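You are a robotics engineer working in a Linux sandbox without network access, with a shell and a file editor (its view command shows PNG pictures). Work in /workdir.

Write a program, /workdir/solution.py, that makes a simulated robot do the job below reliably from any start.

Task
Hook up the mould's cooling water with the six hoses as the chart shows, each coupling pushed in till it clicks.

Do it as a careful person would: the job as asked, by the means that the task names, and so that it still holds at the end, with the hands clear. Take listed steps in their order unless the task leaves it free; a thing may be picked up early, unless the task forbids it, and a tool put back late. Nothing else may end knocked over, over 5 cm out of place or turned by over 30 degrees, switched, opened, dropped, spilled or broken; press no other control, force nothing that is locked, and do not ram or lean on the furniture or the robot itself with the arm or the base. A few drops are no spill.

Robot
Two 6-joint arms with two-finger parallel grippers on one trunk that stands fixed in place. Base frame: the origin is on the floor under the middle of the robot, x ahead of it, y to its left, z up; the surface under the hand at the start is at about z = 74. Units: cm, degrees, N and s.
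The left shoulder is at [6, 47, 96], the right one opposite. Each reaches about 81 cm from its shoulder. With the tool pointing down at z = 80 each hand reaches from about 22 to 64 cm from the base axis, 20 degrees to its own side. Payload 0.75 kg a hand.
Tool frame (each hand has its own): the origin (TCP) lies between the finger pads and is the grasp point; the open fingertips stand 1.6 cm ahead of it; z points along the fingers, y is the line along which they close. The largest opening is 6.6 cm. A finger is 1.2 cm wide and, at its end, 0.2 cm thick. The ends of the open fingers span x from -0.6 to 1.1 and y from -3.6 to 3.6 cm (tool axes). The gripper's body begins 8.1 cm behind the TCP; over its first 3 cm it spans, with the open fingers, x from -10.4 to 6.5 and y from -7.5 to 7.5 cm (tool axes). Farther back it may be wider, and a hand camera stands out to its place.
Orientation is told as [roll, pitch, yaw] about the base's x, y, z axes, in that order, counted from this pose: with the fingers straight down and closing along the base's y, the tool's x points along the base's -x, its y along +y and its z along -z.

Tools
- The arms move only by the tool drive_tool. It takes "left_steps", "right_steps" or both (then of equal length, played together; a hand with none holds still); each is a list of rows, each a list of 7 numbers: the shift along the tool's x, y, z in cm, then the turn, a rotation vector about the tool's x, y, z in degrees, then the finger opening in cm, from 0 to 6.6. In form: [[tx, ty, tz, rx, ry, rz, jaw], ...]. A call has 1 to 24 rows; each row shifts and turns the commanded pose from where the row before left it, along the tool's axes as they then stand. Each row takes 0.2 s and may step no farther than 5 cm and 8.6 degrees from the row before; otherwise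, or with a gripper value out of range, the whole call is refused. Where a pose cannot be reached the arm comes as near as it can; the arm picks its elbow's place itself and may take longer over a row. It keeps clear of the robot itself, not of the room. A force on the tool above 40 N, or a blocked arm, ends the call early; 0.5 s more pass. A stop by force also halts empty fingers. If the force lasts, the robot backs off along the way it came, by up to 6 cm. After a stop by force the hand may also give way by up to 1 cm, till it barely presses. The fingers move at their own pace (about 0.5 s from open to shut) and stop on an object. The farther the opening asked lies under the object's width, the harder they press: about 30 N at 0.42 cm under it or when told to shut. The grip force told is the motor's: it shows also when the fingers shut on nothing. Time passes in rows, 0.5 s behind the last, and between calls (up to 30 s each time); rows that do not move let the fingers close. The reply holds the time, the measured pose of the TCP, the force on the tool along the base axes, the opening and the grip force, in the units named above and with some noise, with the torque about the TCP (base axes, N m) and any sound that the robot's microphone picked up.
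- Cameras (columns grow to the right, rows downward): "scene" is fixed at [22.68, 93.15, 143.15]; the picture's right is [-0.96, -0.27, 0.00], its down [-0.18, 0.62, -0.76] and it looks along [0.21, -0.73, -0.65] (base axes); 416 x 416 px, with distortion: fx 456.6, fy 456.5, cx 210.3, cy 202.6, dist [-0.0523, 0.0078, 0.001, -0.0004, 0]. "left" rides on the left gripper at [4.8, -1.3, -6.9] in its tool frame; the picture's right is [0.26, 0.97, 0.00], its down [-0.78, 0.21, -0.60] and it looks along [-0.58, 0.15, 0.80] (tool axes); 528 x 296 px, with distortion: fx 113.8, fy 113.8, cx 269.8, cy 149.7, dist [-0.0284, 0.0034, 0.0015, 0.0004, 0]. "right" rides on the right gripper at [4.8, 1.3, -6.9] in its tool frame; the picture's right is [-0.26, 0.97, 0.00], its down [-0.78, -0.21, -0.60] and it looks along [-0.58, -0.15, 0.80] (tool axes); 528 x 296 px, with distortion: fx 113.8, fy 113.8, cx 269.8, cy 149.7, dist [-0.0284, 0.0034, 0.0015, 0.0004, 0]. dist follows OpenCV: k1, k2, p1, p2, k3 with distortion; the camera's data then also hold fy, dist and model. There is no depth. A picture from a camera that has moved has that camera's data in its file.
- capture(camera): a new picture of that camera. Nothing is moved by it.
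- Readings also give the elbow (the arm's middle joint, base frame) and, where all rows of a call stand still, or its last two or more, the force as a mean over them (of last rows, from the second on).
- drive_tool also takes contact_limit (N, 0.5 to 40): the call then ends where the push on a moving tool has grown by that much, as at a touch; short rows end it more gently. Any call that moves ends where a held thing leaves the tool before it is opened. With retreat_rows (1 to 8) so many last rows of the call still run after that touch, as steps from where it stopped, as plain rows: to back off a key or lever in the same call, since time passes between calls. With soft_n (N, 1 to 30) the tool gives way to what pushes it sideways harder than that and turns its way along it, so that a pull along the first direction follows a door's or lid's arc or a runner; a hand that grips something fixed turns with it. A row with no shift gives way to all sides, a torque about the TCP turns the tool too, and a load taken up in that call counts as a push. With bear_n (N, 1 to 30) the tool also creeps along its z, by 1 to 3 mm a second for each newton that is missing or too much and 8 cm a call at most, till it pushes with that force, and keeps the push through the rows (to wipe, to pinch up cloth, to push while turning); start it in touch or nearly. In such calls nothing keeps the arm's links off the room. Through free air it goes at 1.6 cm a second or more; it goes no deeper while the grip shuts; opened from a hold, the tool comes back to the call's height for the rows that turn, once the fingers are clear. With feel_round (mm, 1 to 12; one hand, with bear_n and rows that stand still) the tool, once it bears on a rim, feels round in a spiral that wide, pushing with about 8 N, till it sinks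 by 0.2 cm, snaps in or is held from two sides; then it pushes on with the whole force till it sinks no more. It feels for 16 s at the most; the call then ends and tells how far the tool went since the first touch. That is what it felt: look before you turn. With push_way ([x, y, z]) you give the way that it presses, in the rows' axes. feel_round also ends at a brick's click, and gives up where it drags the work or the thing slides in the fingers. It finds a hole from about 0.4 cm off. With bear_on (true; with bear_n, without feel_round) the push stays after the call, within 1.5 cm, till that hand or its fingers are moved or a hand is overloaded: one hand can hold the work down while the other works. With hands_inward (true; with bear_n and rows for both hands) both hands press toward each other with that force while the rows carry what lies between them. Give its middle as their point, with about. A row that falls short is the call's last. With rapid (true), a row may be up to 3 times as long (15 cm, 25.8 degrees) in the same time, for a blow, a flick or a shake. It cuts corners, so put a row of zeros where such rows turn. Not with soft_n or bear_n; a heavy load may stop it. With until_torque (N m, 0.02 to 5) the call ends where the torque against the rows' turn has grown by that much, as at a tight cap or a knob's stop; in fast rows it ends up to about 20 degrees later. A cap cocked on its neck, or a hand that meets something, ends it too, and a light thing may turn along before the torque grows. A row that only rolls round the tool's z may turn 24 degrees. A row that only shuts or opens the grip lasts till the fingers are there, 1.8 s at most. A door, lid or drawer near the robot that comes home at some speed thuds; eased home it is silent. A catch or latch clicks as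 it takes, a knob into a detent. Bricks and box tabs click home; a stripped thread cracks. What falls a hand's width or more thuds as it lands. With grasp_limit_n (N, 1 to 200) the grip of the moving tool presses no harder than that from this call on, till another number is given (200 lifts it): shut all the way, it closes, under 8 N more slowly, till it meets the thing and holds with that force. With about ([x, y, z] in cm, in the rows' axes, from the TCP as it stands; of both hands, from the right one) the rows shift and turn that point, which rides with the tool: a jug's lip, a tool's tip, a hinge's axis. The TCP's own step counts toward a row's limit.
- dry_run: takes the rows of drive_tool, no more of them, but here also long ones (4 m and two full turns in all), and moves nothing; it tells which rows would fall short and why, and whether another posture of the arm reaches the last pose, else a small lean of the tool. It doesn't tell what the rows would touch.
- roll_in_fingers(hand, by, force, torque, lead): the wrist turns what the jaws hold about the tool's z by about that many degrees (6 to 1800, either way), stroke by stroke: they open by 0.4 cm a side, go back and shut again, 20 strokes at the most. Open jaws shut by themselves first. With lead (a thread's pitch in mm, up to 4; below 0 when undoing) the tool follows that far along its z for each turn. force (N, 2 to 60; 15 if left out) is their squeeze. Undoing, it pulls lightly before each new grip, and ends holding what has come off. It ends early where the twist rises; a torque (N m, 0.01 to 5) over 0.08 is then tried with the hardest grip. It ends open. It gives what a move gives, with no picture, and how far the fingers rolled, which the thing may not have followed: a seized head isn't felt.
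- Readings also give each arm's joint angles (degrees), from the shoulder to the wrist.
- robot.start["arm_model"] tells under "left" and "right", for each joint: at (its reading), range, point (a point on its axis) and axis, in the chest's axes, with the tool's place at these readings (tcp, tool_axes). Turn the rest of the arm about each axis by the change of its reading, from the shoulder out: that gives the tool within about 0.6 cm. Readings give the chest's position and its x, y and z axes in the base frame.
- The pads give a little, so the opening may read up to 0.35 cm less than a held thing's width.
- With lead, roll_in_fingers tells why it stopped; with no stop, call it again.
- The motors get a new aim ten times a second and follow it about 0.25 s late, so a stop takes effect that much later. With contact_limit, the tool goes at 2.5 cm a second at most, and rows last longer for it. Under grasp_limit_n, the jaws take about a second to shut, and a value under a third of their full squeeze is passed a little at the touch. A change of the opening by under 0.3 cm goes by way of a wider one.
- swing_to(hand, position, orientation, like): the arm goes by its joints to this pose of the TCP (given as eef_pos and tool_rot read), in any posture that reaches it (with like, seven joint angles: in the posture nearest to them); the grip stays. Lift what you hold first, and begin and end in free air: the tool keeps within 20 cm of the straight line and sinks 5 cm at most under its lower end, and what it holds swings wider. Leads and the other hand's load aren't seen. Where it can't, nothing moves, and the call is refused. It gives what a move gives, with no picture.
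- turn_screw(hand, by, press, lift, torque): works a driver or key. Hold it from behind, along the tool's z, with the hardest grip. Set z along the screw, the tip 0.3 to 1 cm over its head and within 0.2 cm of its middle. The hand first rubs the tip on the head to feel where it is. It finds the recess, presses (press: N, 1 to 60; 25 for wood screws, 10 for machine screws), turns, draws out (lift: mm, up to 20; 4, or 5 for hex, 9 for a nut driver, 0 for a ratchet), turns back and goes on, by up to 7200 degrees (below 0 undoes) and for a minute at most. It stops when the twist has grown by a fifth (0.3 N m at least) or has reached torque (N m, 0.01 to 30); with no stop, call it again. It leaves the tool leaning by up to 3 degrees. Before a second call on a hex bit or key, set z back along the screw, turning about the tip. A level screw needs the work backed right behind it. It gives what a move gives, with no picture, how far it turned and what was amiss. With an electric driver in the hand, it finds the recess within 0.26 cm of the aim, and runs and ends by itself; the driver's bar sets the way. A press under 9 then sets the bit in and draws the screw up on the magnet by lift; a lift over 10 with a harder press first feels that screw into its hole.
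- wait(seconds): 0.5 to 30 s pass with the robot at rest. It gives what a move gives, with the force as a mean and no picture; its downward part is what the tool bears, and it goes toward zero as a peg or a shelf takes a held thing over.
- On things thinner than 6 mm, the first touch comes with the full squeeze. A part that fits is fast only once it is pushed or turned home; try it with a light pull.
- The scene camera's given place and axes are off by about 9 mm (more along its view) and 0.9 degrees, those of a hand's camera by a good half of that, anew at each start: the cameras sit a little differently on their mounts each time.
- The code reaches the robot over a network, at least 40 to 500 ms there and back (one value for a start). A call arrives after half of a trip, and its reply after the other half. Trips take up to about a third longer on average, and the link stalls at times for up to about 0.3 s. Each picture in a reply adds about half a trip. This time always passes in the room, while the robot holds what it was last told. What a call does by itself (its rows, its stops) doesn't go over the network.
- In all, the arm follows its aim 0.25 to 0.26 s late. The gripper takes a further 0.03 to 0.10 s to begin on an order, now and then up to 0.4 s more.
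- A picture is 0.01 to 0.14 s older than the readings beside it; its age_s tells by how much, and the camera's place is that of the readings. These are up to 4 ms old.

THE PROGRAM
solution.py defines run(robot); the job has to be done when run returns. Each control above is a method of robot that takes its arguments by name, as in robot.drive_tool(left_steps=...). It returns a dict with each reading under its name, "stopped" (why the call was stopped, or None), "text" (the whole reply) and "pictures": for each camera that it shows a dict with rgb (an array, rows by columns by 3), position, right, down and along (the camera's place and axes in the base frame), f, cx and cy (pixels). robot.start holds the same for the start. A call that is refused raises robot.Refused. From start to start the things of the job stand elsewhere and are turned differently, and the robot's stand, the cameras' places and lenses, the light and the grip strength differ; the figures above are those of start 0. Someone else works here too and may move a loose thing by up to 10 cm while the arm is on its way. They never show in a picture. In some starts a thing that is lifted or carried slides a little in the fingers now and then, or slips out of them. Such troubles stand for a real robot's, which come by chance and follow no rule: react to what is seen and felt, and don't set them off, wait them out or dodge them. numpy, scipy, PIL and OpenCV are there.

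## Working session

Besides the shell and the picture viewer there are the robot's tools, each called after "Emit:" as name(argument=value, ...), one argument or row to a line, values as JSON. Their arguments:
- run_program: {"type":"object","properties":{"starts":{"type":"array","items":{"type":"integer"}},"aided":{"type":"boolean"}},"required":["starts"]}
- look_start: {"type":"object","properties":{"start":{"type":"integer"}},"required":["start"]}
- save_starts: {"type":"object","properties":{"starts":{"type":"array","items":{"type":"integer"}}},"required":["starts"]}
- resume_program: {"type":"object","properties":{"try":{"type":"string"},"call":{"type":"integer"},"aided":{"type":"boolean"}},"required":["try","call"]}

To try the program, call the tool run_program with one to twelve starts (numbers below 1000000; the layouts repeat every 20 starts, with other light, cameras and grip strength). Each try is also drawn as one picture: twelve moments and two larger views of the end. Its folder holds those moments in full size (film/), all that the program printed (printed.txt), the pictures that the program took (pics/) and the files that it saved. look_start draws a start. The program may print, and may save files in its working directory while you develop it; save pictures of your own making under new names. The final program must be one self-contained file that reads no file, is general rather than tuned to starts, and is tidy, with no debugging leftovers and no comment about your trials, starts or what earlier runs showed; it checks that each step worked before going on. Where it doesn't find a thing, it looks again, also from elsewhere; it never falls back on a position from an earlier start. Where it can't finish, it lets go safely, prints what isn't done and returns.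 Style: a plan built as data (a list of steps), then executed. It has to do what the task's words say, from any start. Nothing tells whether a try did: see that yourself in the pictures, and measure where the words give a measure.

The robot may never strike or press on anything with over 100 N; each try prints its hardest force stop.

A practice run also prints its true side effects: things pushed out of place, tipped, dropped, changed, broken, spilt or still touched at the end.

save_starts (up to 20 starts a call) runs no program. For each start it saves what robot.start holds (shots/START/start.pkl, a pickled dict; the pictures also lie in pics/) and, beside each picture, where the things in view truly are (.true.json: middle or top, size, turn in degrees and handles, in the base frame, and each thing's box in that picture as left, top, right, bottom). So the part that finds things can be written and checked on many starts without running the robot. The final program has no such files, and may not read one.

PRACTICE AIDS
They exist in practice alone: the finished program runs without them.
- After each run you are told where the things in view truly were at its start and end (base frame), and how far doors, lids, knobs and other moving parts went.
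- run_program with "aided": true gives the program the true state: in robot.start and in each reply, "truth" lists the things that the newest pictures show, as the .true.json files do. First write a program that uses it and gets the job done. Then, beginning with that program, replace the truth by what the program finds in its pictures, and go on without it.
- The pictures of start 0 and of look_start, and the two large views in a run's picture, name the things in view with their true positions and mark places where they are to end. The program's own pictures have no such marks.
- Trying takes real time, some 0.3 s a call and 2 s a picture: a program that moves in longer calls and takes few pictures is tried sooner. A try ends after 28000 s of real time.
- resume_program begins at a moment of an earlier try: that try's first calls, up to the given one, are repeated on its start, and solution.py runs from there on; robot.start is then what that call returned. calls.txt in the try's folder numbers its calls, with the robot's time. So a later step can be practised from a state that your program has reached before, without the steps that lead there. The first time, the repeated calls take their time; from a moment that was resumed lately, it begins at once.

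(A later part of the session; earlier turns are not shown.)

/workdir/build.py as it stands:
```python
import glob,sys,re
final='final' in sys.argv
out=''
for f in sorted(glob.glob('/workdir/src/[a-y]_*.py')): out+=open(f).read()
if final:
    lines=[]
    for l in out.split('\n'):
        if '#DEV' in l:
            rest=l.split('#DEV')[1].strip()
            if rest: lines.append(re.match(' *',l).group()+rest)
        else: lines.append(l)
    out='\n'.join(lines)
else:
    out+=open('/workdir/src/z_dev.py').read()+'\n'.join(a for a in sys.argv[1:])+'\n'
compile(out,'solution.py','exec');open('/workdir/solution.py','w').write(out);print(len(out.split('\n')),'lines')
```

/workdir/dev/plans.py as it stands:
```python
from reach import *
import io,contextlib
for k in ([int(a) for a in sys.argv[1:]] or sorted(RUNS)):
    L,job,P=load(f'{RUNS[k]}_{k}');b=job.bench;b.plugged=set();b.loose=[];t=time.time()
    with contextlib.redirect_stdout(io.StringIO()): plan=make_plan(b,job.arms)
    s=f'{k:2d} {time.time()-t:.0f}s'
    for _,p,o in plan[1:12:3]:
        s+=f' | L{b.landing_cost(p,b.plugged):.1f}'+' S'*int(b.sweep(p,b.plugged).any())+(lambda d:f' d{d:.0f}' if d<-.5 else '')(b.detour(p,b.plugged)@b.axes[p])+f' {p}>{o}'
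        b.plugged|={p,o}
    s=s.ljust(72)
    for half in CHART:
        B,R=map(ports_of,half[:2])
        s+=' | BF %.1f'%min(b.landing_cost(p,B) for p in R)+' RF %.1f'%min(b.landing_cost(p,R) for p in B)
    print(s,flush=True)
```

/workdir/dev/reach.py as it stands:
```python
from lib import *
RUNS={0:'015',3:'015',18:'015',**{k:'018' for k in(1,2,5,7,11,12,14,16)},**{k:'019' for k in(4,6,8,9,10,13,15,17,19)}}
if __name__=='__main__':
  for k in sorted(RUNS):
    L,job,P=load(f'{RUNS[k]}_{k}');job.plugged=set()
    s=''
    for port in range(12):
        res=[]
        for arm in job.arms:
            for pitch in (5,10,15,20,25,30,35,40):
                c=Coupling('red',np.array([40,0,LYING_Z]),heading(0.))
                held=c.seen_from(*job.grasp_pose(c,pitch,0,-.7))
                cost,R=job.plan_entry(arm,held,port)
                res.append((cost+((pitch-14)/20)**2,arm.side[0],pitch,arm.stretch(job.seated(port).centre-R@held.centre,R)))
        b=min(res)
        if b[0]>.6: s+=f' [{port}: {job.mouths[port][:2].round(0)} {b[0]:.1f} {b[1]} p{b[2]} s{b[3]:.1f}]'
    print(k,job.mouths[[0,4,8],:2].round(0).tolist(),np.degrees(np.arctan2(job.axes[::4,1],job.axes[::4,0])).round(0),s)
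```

```bash
cd /workdir && cat src/a_base.py && cat src/b_view.py
```

```text
"""Hooks up the mould's cooling water: six hoses, twelve couplings, each pushed in till it clicks.

The hand cameras find the ports and the couplings. Each coupling is gripped by its sleeve,
measured in the fingers right in front of its port, led along the port's axis and pushed home.
Lengths are in cm and forces in N.
"""
import copy
import functools
import itertools
from dataclasses import dataclass

import cv2
import numpy as np
from scipy.optimize import least_squares
from scipy.spatial.transform import Rotation
from scipy.special import ndtr

# The ports from left to right, and the blue, red and black hose of each half, as on the chart.
PORTS = ['cavity outer LOOP', 'cavity inner LOOP', 'IN 1', 'OUT 1',
         'RETURN 1', 'SUPPLY 1', 'SUPPLY 2', 'RETURN 2',
         'OUT 2', 'IN 2', 'core inner LOOP', 'core outer LOOP']
CHART = [[('SUPPLY 1', 'IN 1'), ('RETURN 1', 'OUT 1'), ('cavity inner LOOP', 'cavity outer LOOP')],
         [('SUPPLY 2', 'IN 2'), ('RETURN 2', 'OUT 2'), ('core inner LOOP', 'core outer LOOP')]]

# Cavity half, manifold and core half: ring colours and the ports' distances from the first one.
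BLOCKS = [(('black', 'black', 'blue', 'red'), np.array([0, 8.2, 12.8, 17.0])),
          (('red', 'blue', 'blue', 'red'), np.array([0, 4.2, 8.4, 12.6])),
          (('red', 'blue', 'black', 'black'), np.array([0, 4.2, 8.8, 17.0]))]
BLOCK_RIMS = (2.5, 3.2, 2.5)
PORT_COLOURS = [colour for colours, _ in BLOCKS for colour in colours]
PORT_RADII = np.array([0.44, 0.86, 1.33])
TABLE_Z = 74.0
PORT_Z = TABLE_Z + 4.2
LYING_Z = TABLE_Z + 0.87

# A coupling along its axis, counted from its middle: from, to, radius, what it is made of.
PARTS = [(-3.9, -3.0, 0.46, 'colour'), (-3.0, -1.8, 0.58, 'steel'), (-1.8, 0.8, 0.87, 'colour'),
         (0.8, 1.6, 0.92, 'brass'), (1.6, 3.0, 0.41, 'brass')]
TIP = 3.0
SLEEVE = -0.7
FERRULE = -2.65
DETENT = 1.0
SEATED = 1.4
# Fingers that stay farther apart than this hold the sleeve.
SLEEVE_WIDTH = 1.42
# Where along a coupling the fingers may take it, and at what cost. Only a grip on the sleeve
# serves for plugging; by a thinner part it can be laid down in a better place.
SLEEVE_SPOTS = {SLEEVE: 0, -1.2: 1.1, 0.1: 1.5}
SPOTS = {**SLEEVE_SPOTS, FERRULE: 1.5, 2.2: 3.0, -4.0: 2.5, -5.5: 3.2, -7.0: 4.0}
HOSE_LENGTH = {'blue': 39.0, 'red': 30.0, 'black': 26.0}
HOSE_BEND = 3.6
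# Where a hose's second end comes to lie once the first is plugged: ahead of that port, and toward
# its own. If the other hose of that half is there already, it has to lie outside a red one and
# inside a blue one. So the first end comes down by a detour and sweeps aside before it goes in;
# of this, friction keeps the second end shifted by a little.
LANDING = {'blue': (-5.0, 11.6, 0), 'red': (-2.7, 9.5, 0), 'black': (-2.7, 8.0, 0)}
DETOUR = {'blue': 10.0, 'red': -5.5, 'black': 0.0}
SWEEP = {'blue': 4.0, 'red': -8.0, 'black': 0.0}
SHIFT = {'blue': 1.2, 'red': -3.2, 'black': 0.0}

UP = np.array([0.0, 0.0, 1.0])
FINGERS_DOWN = np.diag([-1.0, 1.0, -1.0])


# ---------------------------------------------------------------- geometry

def norm(v):
    return np.linalg.norm(v, axis=-1)


def unit(v):
    return v / (norm(v)[..., None] + 1e-12)


def turn(rotvec):
    return cv2.Rodrigues(np.array(rotvec, float))[0]


def turn_of(R):
    return Rotation.from_matrix(R).as_rotvec()


def euler(order, degrees):
    return Rotation.from_euler(order, degrees, degrees=True).as_matrix()


def heading(yaw, rise=0.0):
    """Unit vectors for angles in radians."""
    yaw, rise = np.broadcast_arrays(yaw, rise)
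    return np.stack([np.cos(yaw) * np.cos(rise), np.sin(yaw) * np.cos(rise), np.sin(rise)], -1)


def frame_along(axis):
    """Axes with x along the given one and y level."""
    side = unit(np.cross(UP, axis))
    return np.stack([axis, side, np.cross(axis, side)], -1)


def grid(*values):
    return np.array(list(itertools.product(*values)), float)


# ---------------------------------------------------------------- pictures

# Weights of red, green and blue that tell a colour from grey.
TINT = {'brass': (0, 1.8, -1.8), 'red': (1.3, -1.8, 0.5), 'blue': (-1.2, 0, 1.2),
        'black': (-0.45, -0.45, -0.45)}

# Sections of a finger in the tool's axes: z, its span in x, and in y counted from its pad.
FINGER = [(1.6, (-0.05, 0.8), (0.03, 0.3)), (-1.0, (-0.95, 1.35), (0.27, 1.4)),
          (-3.5, (-1.7, 1.9), (0.55, 2.8)), (-5.5, (-2.0, 2.2), (0.9, 3.6))]
# The finger's edges that a hand camera sees: two points on each and the way outward.
FINGER_EDGES = np.array([[(-0.15, 0.04, 1.2), (-1.33, 0.37, -2.0), (0, -1, 0)],
                         [(0.89, 0.53, 1.2), (1.3, 1.36, -0.8), (1, 1, 0)]])


class View:
    """A hand camera's picture, balanced on the table's colour, with the camera's pose."""

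    def __init__(self, picture, hand_p, hand_R, joints, width):
        self.joints, self.width = joints, width
        axes = np.array([picture['right'], picture['down'], picture['along']]).T
        self.mount_p = (np.array(picture['position']) - hand_p) @ hand_R
        self.mount_R = hand_R.T @ Rotation.from_matrix(axes).as_matrix()
        self.place(hand_p, hand_R)
        self.focal = np.array([picture['f'], picture.get('fy', picture['f'])])
        self.middle = np.array([picture['cx'], picture['cy']])
        self.lens = np.array(picture.get('dist', np.zeros(5)))
        rgb = picture['rgb'].astype(np.float32)
        near = rgb[:len(rgb) * 2 // 5:2, ::2].reshape(-1, 3)
        white = np.median(near[near[:, 1] >= np.median(near[:, 1])], axis=0)
        self.rgb = rgb / np.maximum(white, 1)
        self.free = np.ones(rgb.shape[:2], np.float32)
        value = self.rgb.max(2)
        self.share = {
            name: np.clip(self.rgb @ np.float32(TINT[name]) * gain / (value + 0.1) - 0.25, 0, 1)
            for name, gain in dict(brass=3, red=1.6, blue=1.6).items()}
        self.share['black'] = np.clip((0.68 - value) / 0.28, 0, 1) * np.clip(
            1 - self.share['red'] - self.share['blue'] - self.share['brass'], 0, 1)

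    def place(self, tool_p, tool_R):
        """Put the camera where it is when the tool has this pose."""
        self.p, self.R = tool_p + tool_R @ self.mount_p, tool_R @ self.mount_R

    def _bend(self, flat):
        k1, k2, p1, p2, k3 = self.lens
        x, y = flat[..., 0], flat[..., 1]
        r = np.minimum(x * x + y * y, 12)
        gain = 1 + r * (k1 + r * (k2 + r * k3))
        return np.stack([x * gain + 2 * p1 * x * y + p2 * (r + 2 * x * x),
                         y * gain + p1 * (r + 2 * y * y) + 2 * p2 * x * y], -1)

    def pixel(self, points):
        local = (points - self.p) @ self.R
        flat = np.clip(local[..., :2] / np.maximum(local[..., 2:], 0.01), -9, 9)
        return self._bend(flat) * self.focal + self.middle

    def ray(self, pixels):
        bent = flat = (pixels - self.middle) / self.focal
        for _ in range(6):
            flat = flat + bent - self._bend(flat)
        return unit(np.concatenate([flat, np.ones_like(flat[..., :1])], -1) @ self.R.T)

    def on_level(self, rays, z):
        """Where rays from the camera meet the height z."""
        return self.p + rays * ((z - self.p[2]) / np.minimum(rays[..., 2], -0.01))[..., None]

    def sample(self, image, points):
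        where = self.pixel(points).astype(np.float32).reshape(len(points), -1, 2)
        values = cv2.remap(image, where, None, cv2.INTER_LINEAR)
        return values.reshape(points.shape[:-1] + image.shape[2:])

    def hide(self, points):
        """Mark what lies behind the hull of these points as not seen."""
        hull = cv2.convexHull(np.round(self.pixel(points)).astype(np.int32))
        cv2.fillConvexPoly(self.free, hull, 0)


def finger_corners(width, sign):
    return np.array([(x, sign * (width / 2 + y), z) for z, xs, ys in FINGER
                     for x in xs for y in ys])


def edge_offsets(view, points, normals, tints, reach):
    """For outline points: how many pixels away their edge is, its clearness, and cm per pixel."""
    size = 0.01 / (norm(view.pixel(points + 0.01 * normals) - view.pixel(points)) + 1e-6)
    steps = np.arange(-2 * reach - 2, 2 * reach + 2.1, 0.25)
    line = points[:, None] + normals[:, None] * (size[:, None] * steps)[..., None]
    profile = np.einsum('ijk,ik->ij', view.sample(view.rgb, line), tints)
    free = view.sample(view.free, line)
    fall = np.maximum(profile[:, :-8] - profile[:, 8:], 0) * free[:, :-8] * free[:, 8:]
    steps = steps[4:-4]
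    offset = steps[(fall * np.exp(-0.25 * (steps / reach) ** 2)).argmax(1)]
    for _ in range(3):
        near = fall * np.exp(-((steps - offset[:, None]) / 2) ** 4)
        offset = (near ** 2 @ steps) / ((near ** 2).sum(1) + 1e-9)
    return offset, np.clip((near.max(1) - 0.06) / 0.2, 0, 1), size


def fit_outline(views, outline, p, R, spread, reaches=(3, 2.5, 2, 1.5, 1, 1, 1)):
    """Shift and turn a body till its outline lies on the edges in the views.

    outline(eye) gives points, outward normals and tints in the body's axes. spread is how far
    the pose may be off, along these axes and in degrees about them. The result is the pose and
    the share of the outline that was found.
    """
    spread = np.r_[spread[:3], np.radians(spread[3:])]
    total, found = np.zeros(6), 0.0
    for reach in reaches:
        rows = []
        for view in views:
            points, normals, tints = outline((view.p - p) @ R)
            if len(points):
                offset, clear, size = edge_offsets(view, p + points @ R.T, normals @ R.T, tints,
                                                   reach)
                slope = np.c_[normals, np.cross(points, normals)] / size[:, None]
                rows.append(np.c_[slope, offset, clear])
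        if not rows:
            return p, R, 0.0
        rows = np.vstack(rows)
        slope, offset, clear = rows[:, :6], rows[:, 6], rows[:, 7]
        step = np.zeros(6)
        for scale in (1.0, 0.6, 0.5):
            weight = clear / (1 + ((offset - slope @ step) / (scale * reach)) ** 2) / 0.7 ** 2
            step = np.linalg.solve(slope.T * weight @ slope + np.diag(spread ** -2),
                                   slope.T @ (weight * offset) - total / spread ** 2)
        p, R, total = p + R @ step[:3], R @ turn(step[3:]), total + step
        found = np.mean((clear > 0.2) & (abs(offset - slope @ step) < 0.8))
    return p, R, found


def find_mount_error(views):
    """How far the fingers show from where the camera's given place has them."""
    view = copy.copy(views[0])
    view.rgb = np.max([other.rgb for other in views], axis=0)
    view.free = np.ones_like(view.free)
    view.place(np.zeros(3), np.eye(3))

    def outline(eye):
        points, normals = [], []
        for sign, (start, end, outward) in itertools.product((-1, 1), FINGER_EDGES):
            line = (np.linspace(start, end, 12) + [0, view.width / 2, 0]) * [1, sign, 1]
            across = unit(np.cross(line[-1] - line[0], line - eye))
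            points.append(line)
            normals.append(across * np.sign(across @ (outward * [1, sign, 1]))[:, None])
        return np.vstack(points), np.vstack(normals), np.tile(TINT['black'], (48, 1))

    points, normals, _ = outline(view.p)
    shifts = grid(*[np.arange(-1.6, 1.7, 0.2)] * 3)[:, None]
    dark = np.clip((0.7 - view.rgb.max(2)) / 0.25, 0, 1)
    contrast = sum(weight * view.sample(dark, shifts + points + gap * normals).mean(1)
                   for gap, weight in ((-0.15, 3), (0.15, -1), (0.5, -1), (0.9, -1)))
    return fit_outline([view], outline, shifts[contrast.argmax(), 0], np.eye(3),
                       (1, 1, 1, 0.3, 0.3, 0.4), (4, 3, 2, 1.5, 1))[0]
```

```bash
cd /workdir && python3 build.py TRIES=5 && cd dev && timeout 550 python3 plans.py 2>&1 | tail -45
```

```text
1876 lines
 0 12s | L0.0 5>2 | L0.0 S 4>3 | L0.0 6>9 | L0.9 S 7>8                   | BF 0.0 RF 4.6 | BF 0.9 RF 1.8
 1 13s | L0.0 5>2 | L0.0 3>4 | L0.0 6>9 | L0.0 7>8                       | BF 0.0 RF 5.9 | BF 0.0 RF 7.2
 2 10s | L0.0 4>3 | L2.2 S 5>2 | L0.0 6>9 | L0.0 S 7>8                   | BF 0.7 RF 2.2 | BF 0.0 RF 3.6
 3 13s | L0.0 5>2 | L0.0 S 4>3 | L0.0 6>9 | L0.0 7>8                     | BF 0.0 RF 4.7 | BF 0.0 RF 6.0
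 4 14s | L0.0 5>2 | L0.0 S 4>3 | L0.0 6>9 | L0.9 S 8>7                   | BF 0.0 RF 4.2 | BF 0.9 RF 2.6
 5 14s | L0.0 5>2 | L0.0 4>3 | L0.0 6>9 | L0.0 S 7>8                     | BF 0.0 RF 6.8 | BF 0.0 RF 4.3
 6 12s | L0.0 5>2 | L0.0 S 4>3 | L0.0 6>9 | L0.0 S 7>8                   | BF 0.0 RF 5.0 | BF 0.0 RF 4.2
 7 12s | L0.0 2>5 | L0.0 S 3>4 | L0.0 9>6 | L0.3 S 8>7                   | BF 0.0 RF 3.8 | BF 0.3 RF 3.1
 8 13s | L0.0 5>2 | L0.0 S 4>3 | L0.0 6>9 | L0.6 S 8>7                   | BF 0.0 RF 4.9 | BF 0.6 RF 2.8
 9 12s | L0.0 5>2 | L0.8 S 3>4 | L0.0 9>6 | L0.0 8>7                     | BF 0.8 RF 2.4 | BF 0.0 RF 5.9
10 11s | L0.0 5>2 | L0.0 S 4>3 | L0.0 6>9 | L0.0 S 7>8                   | BF 0.0 RF 4.9 | BF 0.0 RF 3.6
11 13s | L0.0 2>5 | L0.0 3>4 | L0.0 6>9 | L0.0 7>8                       | BF 0.0 RF 4.8 | BF 0.0 RF 7.1
12 12s | L0.0 5>2 | L0.0 S 3>4 | L0.0 6>9 | L0.0 7>8                     | BF 0.0 RF 4.6 | BF 0.0 RF 6.3
13 20s | L0.0 5>2 | L0.0 S 4>3 | L0.0 7>8 | L0.0 6>9                     | BF 0.0 RF 2.9 | BF 2.8 RF 0.0
14 13s | L0.0 6>9 | L0.0 S 8>7 | L0.0 5>2 | L0.0 3>4                     | BF 0.0 RF 5.5 | BF 0.0 RF 4.3
15 17s | L0.0 5>2 | L0.0 S 4>3 | L0.0 6>9 | L0.0 S 8>7                   | BF 0.0 RF 3.8 | BF 0.0 RF 4.6
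16 13s | L0.0 5>2 | L0.0 4>3 | L0.0 6>9 | L0.5 S 7>8                     | BF 0.0 RF 5.6 | BF 0.5 RF 2.2
17 15s | L0.0 4>3 | L0.9 S 5>2 | L0.0 6>9 | L0.0 S 7>8                   | BF 2.0 RF 0.9 | BF 0.0 RF 3.7
18 16s | L0.0 2>5 | L0.0 S 3>4 | L0.0 6>9 | L0.0 S 7>8                   | BF 0.0 RF 4.4 | BF 0.0 RF 4.2
19 16s | L0.0 5>2 | L0.0 S 3>4 | L0.0 7>8 | L0.0 6>9                     | BF 0.0 RF 2.9 | BF 3.7 RF 0.0
```

```bash
cd /workdir && sed -n 1,480p src/f_job.py
```

```text
# ---------------------------------------------------------------- planning

# The gripper's body and cameras, as points in the tool's axes.
BODY = np.vstack([grid((-3, 3), (-7.5, -4, 0, 4, 7.5), [-8.1]),
                  grid((-10.4, -7), (-2.5, 2.5), [-8.1]),
                  grid([6.5], (-3, 0, 3), [-8.1]), grid([4.8], (-3, 0, 3), [-6.4])])
# A plugged coupling and its hose: places along it, and the room to be left round each of them.
# Farther back the hose gives way.
STUB = np.arange(-15.1, 1.7, 0.7)
STUB_ROOM = np.interp(STUB, (-7.5, -4.5, -2.5, -1.8), (-0.7, 0.2, 0.6, 0.9))
GRASP_JAW = 2.5
PITCHES = (-20, -5, 5, 10, 15, 20, 25, 30, 35)
ROLLS = (-36, -28, -20, -12, -6, 0, 6, 12, 20, 28, 36)
# The cost of having to lay a coupling down and take it anew, and that of what cannot be done.
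SECOND_GRASP = 4.5
HOPELESS = 25.0


def ports_of(names):
    return tuple(PORTS.index(name) for name in names)


def partner(port):
    """The other port of this one's hose."""
    return next(sum(ports_of(hose)) - port for half in CHART for hose in half if PORTS[port] in hose)


def side_of(port):
    """1 where that other port lies to the left, else -1."""
    return 1 if partner(port) < port else -1


def cheapest(options):
    return min(options, key=lambda option: option[0])


def hand_along(axis, pitch, roll=0):
    """The tool's axes over a direction, its fingers leaning ahead by pitch, rolled about it."""
    return frame_along(axis) @ euler('XY', [roll, -pitch]) @ FINGERS_DOWN


def hand_for(held, axis, roll=0):
    """The tool's axes that point a held coupling along a direction."""
    side = unit(np.cross(np.cross(held.axis, [0, 1, 0]), held.axis))
    return frame_along(axis) @ euler('x', roll) @ [held.axis, side, np.cross(held.axis, side)]


def overreach(arm, p, R):
    return 0.05 * max(arm.stretch(p, R) - 55, 0) ** 2 + 10 * max(arm.stretch(p, R) - 59, 0)


def gap_to(coupling, points, back=-3.0):
    """The least distance of the points from a coupling."""
    along = np.clip((points - coupling.centre) @ coupling.axis, back, 1.6)
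    return norm(points - coupling.at(along)).min() - 0.9


def finger_gaps(points, jaw):
    """The distances of points, in the tool's axes, from the wedge that the fingers span."""
    x, y, z = points.T
    levels = np.array([(level, *xs, ys[1]) for level, xs, ys in FINGER[::-1]]).T
    front, back, thick = (np.interp(z, levels[0], row) for row in levels[1:])
    return np.max([front - x, x - back, 0.9 * (abs(y) - jaw / 2 - thick), z - FINGER[0][0]], axis=0)


def grasp_place(coupling, R, spot, under):
    """Where the tool takes a coupling, the lower finger's tip so far under its axis."""
    tips = np.vstack([finger_corners(GRASP_JAW, sign)[:4] for sign in (-1, 1)])
    up = frame_along(coupling.axis)[:, 2]
    below = -((tips - [0.3, 0, 0]) @ R.T @ up).min()
    depth = (below - under) / -(R[:, 2] @ up)
    return coupling.at(spot) - R @ [0.3, 0, depth]


def grasp_pose(coupling, pitch, roll=0, spot=SLEEVE):
    """The fingers go deeper where they are rolled, or where they take a thin or raised part."""
    R = hand_along(coupling.axis, pitch, roll)
    raised = np.clip(coupling.at(spot)[2] - LYING_Z - 0.3, 0, 0.3)
    under = 0.75 + max(raised, 0.3 * (spot not in SLEEVE_SPOTS)) + 0.012 * abs(roll)
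    return grasp_place(coupling, R, spot, under), R


class Bench:
    """What is known of the blocks and the couplings, and where there is room among them."""

    def __init__(self, blocks):
        self.mouths, self.axes = port_poses(blocks)
        self.middle = self.mouths[4:8, 1].mean()
        self.slants = [self._slant(mouth, axis) for mouth, axis in zip(self.mouths, self.axes)]
        self.stubs = [self._stub(port) for port in range(len(PORTS))]
        self.loose = []
        self.begun, self.plugged = set(), set()

    def _slant(self, mouth, axis):
        """The angle at which a port is approached, to pass a block that stands out beside it."""
        return max(sorted(range(-21, 22, 3), key=abs), key=lambda angle: min(self.block_gap(
            mouth - np.outer(np.arange(3, 9, 0.3), euler('z', angle) @ axis)), 1.65))

    def _stub(self, port):
        """The places along a plugged coupling and its hose, which bends as little as it can from
        the U that it is at rest, and sags."""
        one, other = self.seated(port), self.seated(partner(port))
        length = HOSE_LENGTH[one.colour]
        along, step = np.linspace(0, length, 21, retstep=True)
        rest = np.clip((along[1:] - (length + step) / 2) / HOSE_BEND + np.pi / 2, 0, np.pi)
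        first, last = (np.arctan2(c.axis[1], c.axis[0]) for c in (one, other))

        def hose(yaws):
            return one.at(-3) - step * np.cumsum(heading(yaws - side_of(port) * rest), axis=0)

        def misfit(yaws):
            return np.r_[np.diff(np.r_[first, yaws, last]), hose(yaws)[-1] - other.at(-3)]
        points = np.vstack([one.at([TIP, -3]), hose(least_squares(misfit, 0 * rest).x)])
        points[1:, 2] -= 0.045 * length * np.sin(np.pi * along / length) ** 2
        return np.transpose([np.interp(-3 - STUB, np.r_[-3 - TIP, along], row) for row in points.T])

    def seated(self, port):
        """A coupling as it sits in a port."""
        return Coupling(PORT_COLOURS[port], self.mouths[port] - (TIP - SEATED) * self.axes[port],
                        self.axes[port], port=port)

    def half_plugged(self, colour):
        """The ports that hold one end of a hose of this colour whose other end is loose."""
        return [port for port in self.plugged
                if PORT_COLOURS[port] == colour and partner(port) not in self.plugged]

    def is_free(self, coupling):
        """Whether a coupling belongs to a hose that is plugged nowhere."""
        if coupling.mate:
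            return coupling.mate.port is None
        return not self.half_plugged(coupling.colour) and any(
            PORT_COLOURS[port] == coupling.colour for port in set(range(len(PORTS))) - self.plugged)

    def hangs_in(self, coupling, port):
        """Whether a coupling is one that was left in this port."""
        off = (coupling.centre - self.seated(port).centre) * [1, 1, 0.6]
        return port in self.begun and norm(off) < 1.6

    def is_port(self, view, coupling):
        """Whether what shows as a coupling is an empty port, or sits in one for good."""
        return any(in_line(view, coupling, self.seated(port), 1.3)
                   and (port in self.plugged or coupling.axis @ self.axes[port] < 0.8)
                   and ((coupling.colour == 'red') == (colour == 'red') or coupling.found < 0.55)
                   for port, colour in enumerate(PORT_COLOURS))

    def take_stock(self, view, around, within):
        """The loose couplings in a view; they replace what was known of that place."""
        seen = [coupling for coupling in find_couplings(view, HOSE_LENGTH, around, within)
                if not self.is_port(view, coupling)]
        self.loose = seen + [old for old in self.loose
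                             if (norm(old.centre[:2] - around[:2]) > 0.6 * within
                                 or view.sample(view.free, old.at([-2, 2])).min() < 1)
                             and all(norm(old.centre - new.centre) > 3 for new in seen)]
        return seen

    def block_gap(self, points):
        """The least distance of the points from the blocks and from the core's guide pins."""
        gaps = []
        for first, (_, offsets), rim in zip((0, 4, 8), BLOCKS, BLOCK_RIMS):
            x, y, z = ((points - self.mouths[first]) @ frame_along(self.axes[first])).T
            aside = np.maximum(y, -y - offsets[-1]) - rim
            gaps.append(np.max([-x, x - 13, aside, z - 3.8], axis=0))
        gaps.append(np.max([1 - x, x - 12, aside + 1, z - 7], axis=0))
        return np.min(gaps)

    def crowding(self, p, R, jaw, others=()):
        """A cost for the hand being too near the blocks, the bench and other couplings."""
        fingers = np.vstack([finger_corners(jaw, sign) for sign in (-1, 1)]).reshape(2, 4, 4, 3)
        fingers = p + np.linspace(fingers[:, :-1], fingers[:, 1:], 4).reshape(-1, 3) @ R.T
        body = p + BODY @ R.T
        gap = min(body[:, 2].min() - TABLE_Z - 1.5, self.block_gap(body),
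                  np.maximum(body[:, 0] - 18, body[:, 2] - 85).min())

        def overlap(stub):
            return max((STUB_ROOM + 0.2 - finger_gaps((stub - p) @ R, jaw)).max(), 0)
        return (12 * max(0.4 - gap, 0) + 12 * max(0.4 - self.block_gap(fingers), 0)
                + 12 * sum(overlap(self.stubs[port]) for port in self.plugged
                           if norm(self.mouths[port] - p) < 20)
                + 0.4 * sum(overlap(other.at(STUB)) for other in others))

    def entry_pose(self, held, R, mouth, port, depth, slant=None):
        """The tool's pose when the held coupling's tip is so deep in the port; R is how it ends."""
        if slant is None:
            slant = self.slants[port] * np.interp(depth, (-1.8, -0.3, 0.8), (1, 0.45, 0))
        swing = turn(np.radians(slant) * UP)
        return mouth + swing @ (depth * self.axes[port] - R @ held.at(TIP)), swing @ R

    def sight_pose(self, arm, held, R, mouth, port, depth):
        """A pose before the port from which the camera sees it between the fingers."""
        options = []
        for slant in range(-28, 29, 4):
            p, axes = self.entry_pose(held, R, mouth, port, depth, slant)
            p = p + arm.peep(axes)
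            gap = self.block_gap(p + held.at([-1.8, 0, 1.6]) @ axes.T)
            options.append((self.crowding(p, axes, 2.5) + 12 * max(1.5 - gap, 0) + (slant / 15) ** 2
                            + overreach(arm, p, axes), arm.within_reach(p, axes, 59), axes))
        return cheapest(options)[1:]

    def plan_entry(self, arm, held, port):
        """The cost of plugging a coupling so held into the port, and the tool's axes for it."""
        options, best = [], (HOPELESS, hand_for(held, self.axes[port]))
        for roll in range(-40, 41, 4):
            R = hand_for(held, self.axes[port], roll)
            home = self.mouths[port] + SEATED * self.axes[port] - R @ held.at(TIP)
            options.append(((roll / 25) ** 2 + overreach(arm, home, R), home, R))
        for cost, home, R in sorted(options, key=lambda option: option[0]):
            for depth, jaw in ((SEATED, 2.1), (0.4, 1.7), (-0.8, 1.7)):
                if cost < best[0]:
                    pose = self.entry_pose(held, R, self.mouths[port], port, depth)
                    cost += 0.4 * self.crowding(*pose, jaw)
            if cost < best[0]:
                best = cheapest([best, (cost + arm.strain(home, R), R)])
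        return best

    def entry_costs(self, arms, port):
        """The cost of plugging into a port for each hold: arm, pitch of its fingers, and spot.
        Fingers that lean far ahead have no firm hold at the back of the sleeve."""
        coupling = self.seated(port)
        costs = dict.fromkeys(itertools.product(arms, PITCHES, SPOTS), np.inf)
        for arm, pitch, spot in costs:
            if spot in SLEEVE_SPOTS and (spot >= SLEEVE or pitch < 30):
                held = coupling.seen_from(*grasp_pose(coupling, pitch, 0, spot))
                costs[arm, pitch, spot] = self.plan_entry(arm, held, port)[0]
        return costs

    def plan_grasp(self, coupling, holds, spots=None):
        """The best way to take a coupling: cost, arm, and pitch, roll and spot. holds tells what
        each hold will cost later on; at worst the coupling is laid down and taken anew. spots
        tells what else speaks against each spot."""
        others = [c for c in self.loose if 1.2 < norm(c.centre - coupling.centre) < 12]
        options, best, least = [], (np.inf,), min(holds.values())
        for (arm, pitch, spot), later in holds.items():
            cost = (((pitch - 14) / 20) ** 2 + SPOTS[spot] + (spots[spot] if spots else 0)
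                    + min(later - least, SECOND_GRASP) + 0.003 * norm(coupling.centre - arm.read_p))
            stiff = 20 if spot in SLEEVE_SPOTS else 14
            options += [(cost + abs(roll) / 40 + (roll / stiff) ** 2, arm, (pitch, roll, spot))
                        for roll in ROLLS]
        for cost, arm, grasp in sorted(options, key=lambda option: option[0]):
            if cost < best[0]:
                p, R = grasp_pose(coupling, *grasp)
                cost += overreach(arm, p, R)
                cost += self.crowding(p, R, GRASP_JAW, others) if cost < best[0] else 0
                cost += arm.strain(p, R) if cost < best[0] else 0
                best = cheapest([best, (cost, arm, grasp)])
        return best

    def front(self, ports):
        """The middle of the loop that a hose between these ports makes."""
        return np.mean([self.mouths[port] - 10 * self.axes[port] for port in ports], axis=0)

    def in_the_way(self, places, ports, margin=4):
        """Whether something at any of these places hinders the hose between these ports."""
        axes = frame_along(unit(self.axes[list(ports)].sum(0)))
        left, right = (((places - mouth) @ axes).T for mouth in self.mouths[sorted(ports)])
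        depth = HOSE_LENGTH[PORT_COLOURS[ports[0]]] / 2 + 3
        return np.max([left[1], -right[1], -(left[0] + right[0]) / 2 - depth], 0).min() < margin

    def free_place(self, arm, coupling, ports, goal):
        """Where to lay a hose, near the goal but out of the way of the one for these ports: the
        cost and the place for this end of it. It matters least to cover a black hose, as those
        are needed last."""
        others = [Coupling(c.colour, np.r_[c.centre[:2], LYING_Z], unit(c.axis * [1, 1, 0]))
                  for c in self.loose + list(map(self.seated, self.plugged))
                  if c not in coupling.ends()]
        length = HOSE_LENGTH[coupling.colour] / 2
        shape = grid(np.linspace(3, -length, 8), np.array([0, 3, 6, 9]) * coupling.side
                     if coupling.side else (-8, -4, 0, 4, 8), [0])
        R, options = hand_along(heading(0), 15), []
        for place in grid(np.arange(22 + length, 59, 3), self.middle + np.arange(-48, 49, 2),
                          [LYING_Z]):
            cover = place + shape
            cost = (overreach(arm, place, R) + 0.08 * norm((cover.mean(0) - goal)[:2])
                    + sum(max(2 - gap_to(c, cover, -HOSE_LENGTH[c.colour] / 2), 0)
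                          * (0.4 if c.colour == 'black' else 1.5) for c in others)
                    + 3 * max(3.5 - self.block_gap(cover), 0)
                    + 3 * max(abs(cover[:, 1] - self.middle).max() - 50, 0)
                    + 15 * bool(ports and self.in_the_way(cover[shape[:, 0] > -4], ports, 6)))
            options.append((cost, place))
        return cheapest(options)

    def toward(self, port):
        """Axes at a port: ahead, toward the other port of its hose, and up."""
        return frame_along(self.axes[port]) * [1, side_of(port), 1]

    def aside(self, port, taken, distances):
        """A step toward a hose's second port; none unless its half's other hose is plugged."""
        distance = distances[PORT_COLOURS[port]]
        neighbour = port - side_of(port) * np.sign(distance)
        return self.toward(port)[:, 1] * distance * (neighbour in taken)

    def landing(self, port, taken=()):
        """Where a hose's second end lies once the first is in this port, if no block hinders it."""
        return (self.mouths[port] + self.toward(port) @ LANDING[PORT_COLOURS[port]]
                + self.aside(port, taken, SHIFT))

    def lack_of_room(self, port, end, taken):
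        """How much room the fingers lack, between the taken ports, to grip that second end here.
        A hose bulges outward, so more is needed outside it."""
        other, side, lacks = partner(port), side_of(port), [0]
        for way, needed in ((1, 5.5), (-1, 4.5)):
            if other + way * side in taken:
                stub = self.seated(other + way * side)
                lacks.append(needed - way * side * (end - stub.centre) @ np.cross(UP, stub.axis))
        return max(lacks)

    def detour(self, port, taken):
        """Where off its port a hose's first end comes down, so that the second one, which hangs
        from it, comes to lie clear of the blocks and the taken ports."""
        detour = self.aside(port, taken, DETOUR)
        while self.block_gap(self.landing(port) + detour) < 0:
            detour = detour - self.axes[port]
        return detour

    def sweep(self, port, taken):
        """The first end's sweep, where the second end is short of room without it."""
        lack = self.lack_of_room(port, self.landing(port), taken)
        return self.aside(port, taken, SWEEP) * (lack > 1.5)

    def landing_cost(self, port, taken):
        """A cost for beginning a hose at this port; a block pushes the second end aside."""
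        end, other = self.landing(port, taken), partner(port)
        push = max(1 - (self.mouths[other] - end) @ self.axes[other], 0)
        return self.lack_of_room(port, end + push * self.toward(port)[:, 1], taken) + 0.5 * push

    def open_spot(self, port):
        """Where to lay down the coupling for this port so that it can be taken again."""
        first = partner(port)
        if first not in self.plugged:
            return self.mouths[port] - 9 * self.axes[port]
        shifts = np.outer(np.linspace(0, 2, 9), self.aside(first, self.plugged, SHIFT))
        place = min(self.landing(first) - self.axes[first] + shifts,
                    key=lambda place: self.lack_of_room(first, place, self.plugged))
        while self.block_gap(place) < 4:
            place = place - 0.5 * self.axes[first]
        return place


# ---------------------------------------------------------------- the job

TRIES = 7
# Poses of the left hand (x, y, z, pitch) from which the hoses and the ports show; mirrored for
# the right one. Each further list is used only if the ports have not all been found.
SURVEYS = [[(35, 38, 100, 4), (31, 12, 100, 4), (40, 6, 93, 36), (45, 12, 89, 50),
            (44, 26, 90, 46)],
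           [(40, 34, 92, 40), (48, 20, 90, 48), (36, 16, 91, 45), (48, 2, 90, 48)],
           [(48, 40, 90, 48), (34, 28, 93, 40), (42, 18, 88, 54), (38, 0, 91, 45)]]


def rise(arm, jaw, *poses):
    """Take the empty hand up out of the work, and on through these poses."""
    p, R = arm.pose()
    if p[2] < 86:
        back = p - 3 * R[:, 2]
        arm.move((back, R), (np.r_[back[:2], max(back[2], 88)], R))
    arm.jaw = jaw
    if arm.move(*poses) and poses[-1][0][2] > 90:
        arm.check_aim()


def park(arm):
    p = np.array([28, 47 * arm.sign, 105])
    if norm(arm.pose()[0] - p) > 4:
        rise(arm, OPEN, (p, hand_along(heading(0), 0)))


def let_go(arm):
    if arm.jaw < GRASP_JAW:
        arm.grip(arm.jaw)
        arm.grip(GRASP_JAW)


def hanging_height(coupling):
    """How high a coupling has to be for its hose to hang clear of those on the bench."""
    return TABLE_Z + 0.95 * HOSE_LENGTH[coupling.colour]


def carry(arm, held, height, goal_p, goal_R, detour):
    """Lift a coupling, nose up so that its hose does not lever it in the fingers, and bring it to
    a pose, coming down beside that by the detour. If its hose catches, put it back."""
    p, R = arm.pose()
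    back = p + 3 * unit(UP - R[:, 2]) - 1.5 * unit((R @ held.axis) * [1, 1, 0])
    nose_up = euler('y', -min(1.5 * (height - PORT_Z), 28))
    high = [(arm.within_reach(np.r_[place[:2], max(height, back[2] + 3)], axes @ nose_up),
             axes @ nose_up) for place, axes in ((back, R), (goal_p + detour, goal_R))]
    low = [arm.within_reach(goal_p + detour + 5 * UP, goal_R, 59)] if detour.any() else []
    low = [(place, goal_R) for place in low + [goal_p + 2.2 * UP, goal_p]]
    if arm.move((back, R), *high, *low):
        return True
    if arm.width > 0.5:
        arm.move((np.r_[back[:2], min(arm.pose()[0][2], 88)], R), (back, R))
    let_go(arm)
    return False


class Insertion:
    """Plugs in the coupling that an arm holds in front of its port."""

    # Forces with which it is pushed, each with a wiggle to the left and up.
    PUSHES = [(7, 0, 0), (14, 0, 0), (19, 0, 0), (23, 0, 0), (25, 0, 0.25), (26, 0, -0.2),
              (26, 0.2, 0), (27, -0.2, 0)]

    def __init__(self, bench, arm, held, port):
        self.bench, self.arm, self.held, self.port = bench, arm, held, port
        self.mouth, self.axis = bench.mouths[port], bench.axes[port]
        self.R = bench.plan_entry(arm, held, port)[1]

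    def pose(self, depth):
        return self.bench.entry_pose(self.held, self.R, self.mouth, self.port, depth)

    def sight_pose(self, depth):
        return self.bench.sight_pose(self.arm, self.held, self.R, self.mouth, self.port, depth)

    def tip(self):
        """Where the coupling's tip is: its depth in the port, to the left and up."""
        p, R = self.arm.pose()
        return (p + R @ self.held.at(TIP) - self.mouth) @ frame_along(self.axis)

    def trails(self, view):
        """Whether the hose's other end lies beside the held one, on the side of its own port."""
        p, axes = self.arm.pose()[0], self.bench.toward(self.port)
        seen = find_couplings(view, [self.held.colour], p + axes @ [-1, 11, 0], 12)
        across = np.r_[p[:2], LYING_Z] + grid(range(-7, -1), np.arange(3, 20, 0.3), [0]) @ axes.T
        hose = view.sample(view.share[self.held.colour] * view.free, across).reshape(6, -1)
        note('trails', [((c.centre - p) @ axes, c) for c in seen], hose.max(1))  #DEV
        return (hose.max(1) > 0.88).sum() > 3 or any(
            (c.centre - p) @ axes[:, 1] > 1.8 and c.axis @ self.axis > 0.3
            and not self.bench.is_port(view, c) for c in seen)

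    def sight(self, view):
        """Measure the coupling and the port's mouth in one picture. Tell whether each was found."""
        p, R = self.arm.pose()
        held = find_held(view, p, R, self.held.colour)
        centre, axes = p + R @ held.centre, frame_along(R @ held.axis)
        body = Coupling(held.colour, centre, axes[:, 0])  #DEV
        note('held', held.centre, np.degrees(np.arcsin(held.axis[1:])), held.found, body, true=body)  #DEV
        if held.found < 0.45:
            return False, False
        self.held = held
        view.hide(centre + coupling_outline('red', (view.p - centre) @ axes)[0] @ axes.T)
        due = self.bench.mouths[self.port]
        fits = [fit_port([view], held.colour, self.mouth + frame_along(self.axis) @ shift,
                         self.axis, (2, 1, 1, 0.1, 0.5, 0.5))
                for shift in grid([0], (0, -0.5, 0.5), (0, -0.5, 0.5))]
        place, found = max(fits, key=lambda fit: fit[1])
        # Its size, the block's face and its height each tell how far along its ray the port is.
        ray = place - view.p
        places = [place, view.on_level(ray, PORT_Z),
                  view.p + ray * ((due - view.p) @ self.axis) / (ray @ self.axis)]
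        note('port', np.array(places)[:, 2] - PORT_Z, found, np.mean(places, 0))  #DEV
        if found > 0.5:
            self.mouth = np.mean(places, axis=0)
        return True, found > 0.5

    def aim(self, view, most):
        """Bring the coupling right before the port and measure both there. False if they do not
        show, or if plugging it as it is held would cost more than the most."""
        if self.arm.width < SLEEVE_WIDTH or not self.sight(view)[0]:
            return False
        cost, self.R = self.bench.plan_entry(self.arm, self.held, self.port)
        note('entry', cost, most)  #DEV
        return (cost < most and self.arm.move(self.sight_pose(-3.8), self.sight_pose(-2.8))
                and all(self.sight(self.arm.look())))

    def sweep(self):
        """Draw the hose's second end to where it can be gripped."""
        p, R = self.pose(-1.6)
        aside = self.bench.sweep(self.port, self.bench.plugged)
        if partner(self.port) in self.bench.plugged or not aside.any():
            return True
        far = self.arm.within_reach(p + 4.5 * UP + aside, R, 59)
        note('SWEEP', far - p)  #DEV
        return (self.arm.move((p + 2.6 * UP, R), (far, R))
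                and self.arm.move((p + 2.6 * UP, R), self.pose(-2)))

    def lead_in(self):
        """Lead the tip into the port's mouth. False if something is in the way."""
        for depth in (-1.7, -1.2, -0.8, -0.55, -0.35):
            done = self.arm.move(self.pose(depth))
            note('lead', self.tip(), self.arm.force, tip=self.arm)  #DEV
            if not done or self.tip()[0] < depth - 0.9:
```

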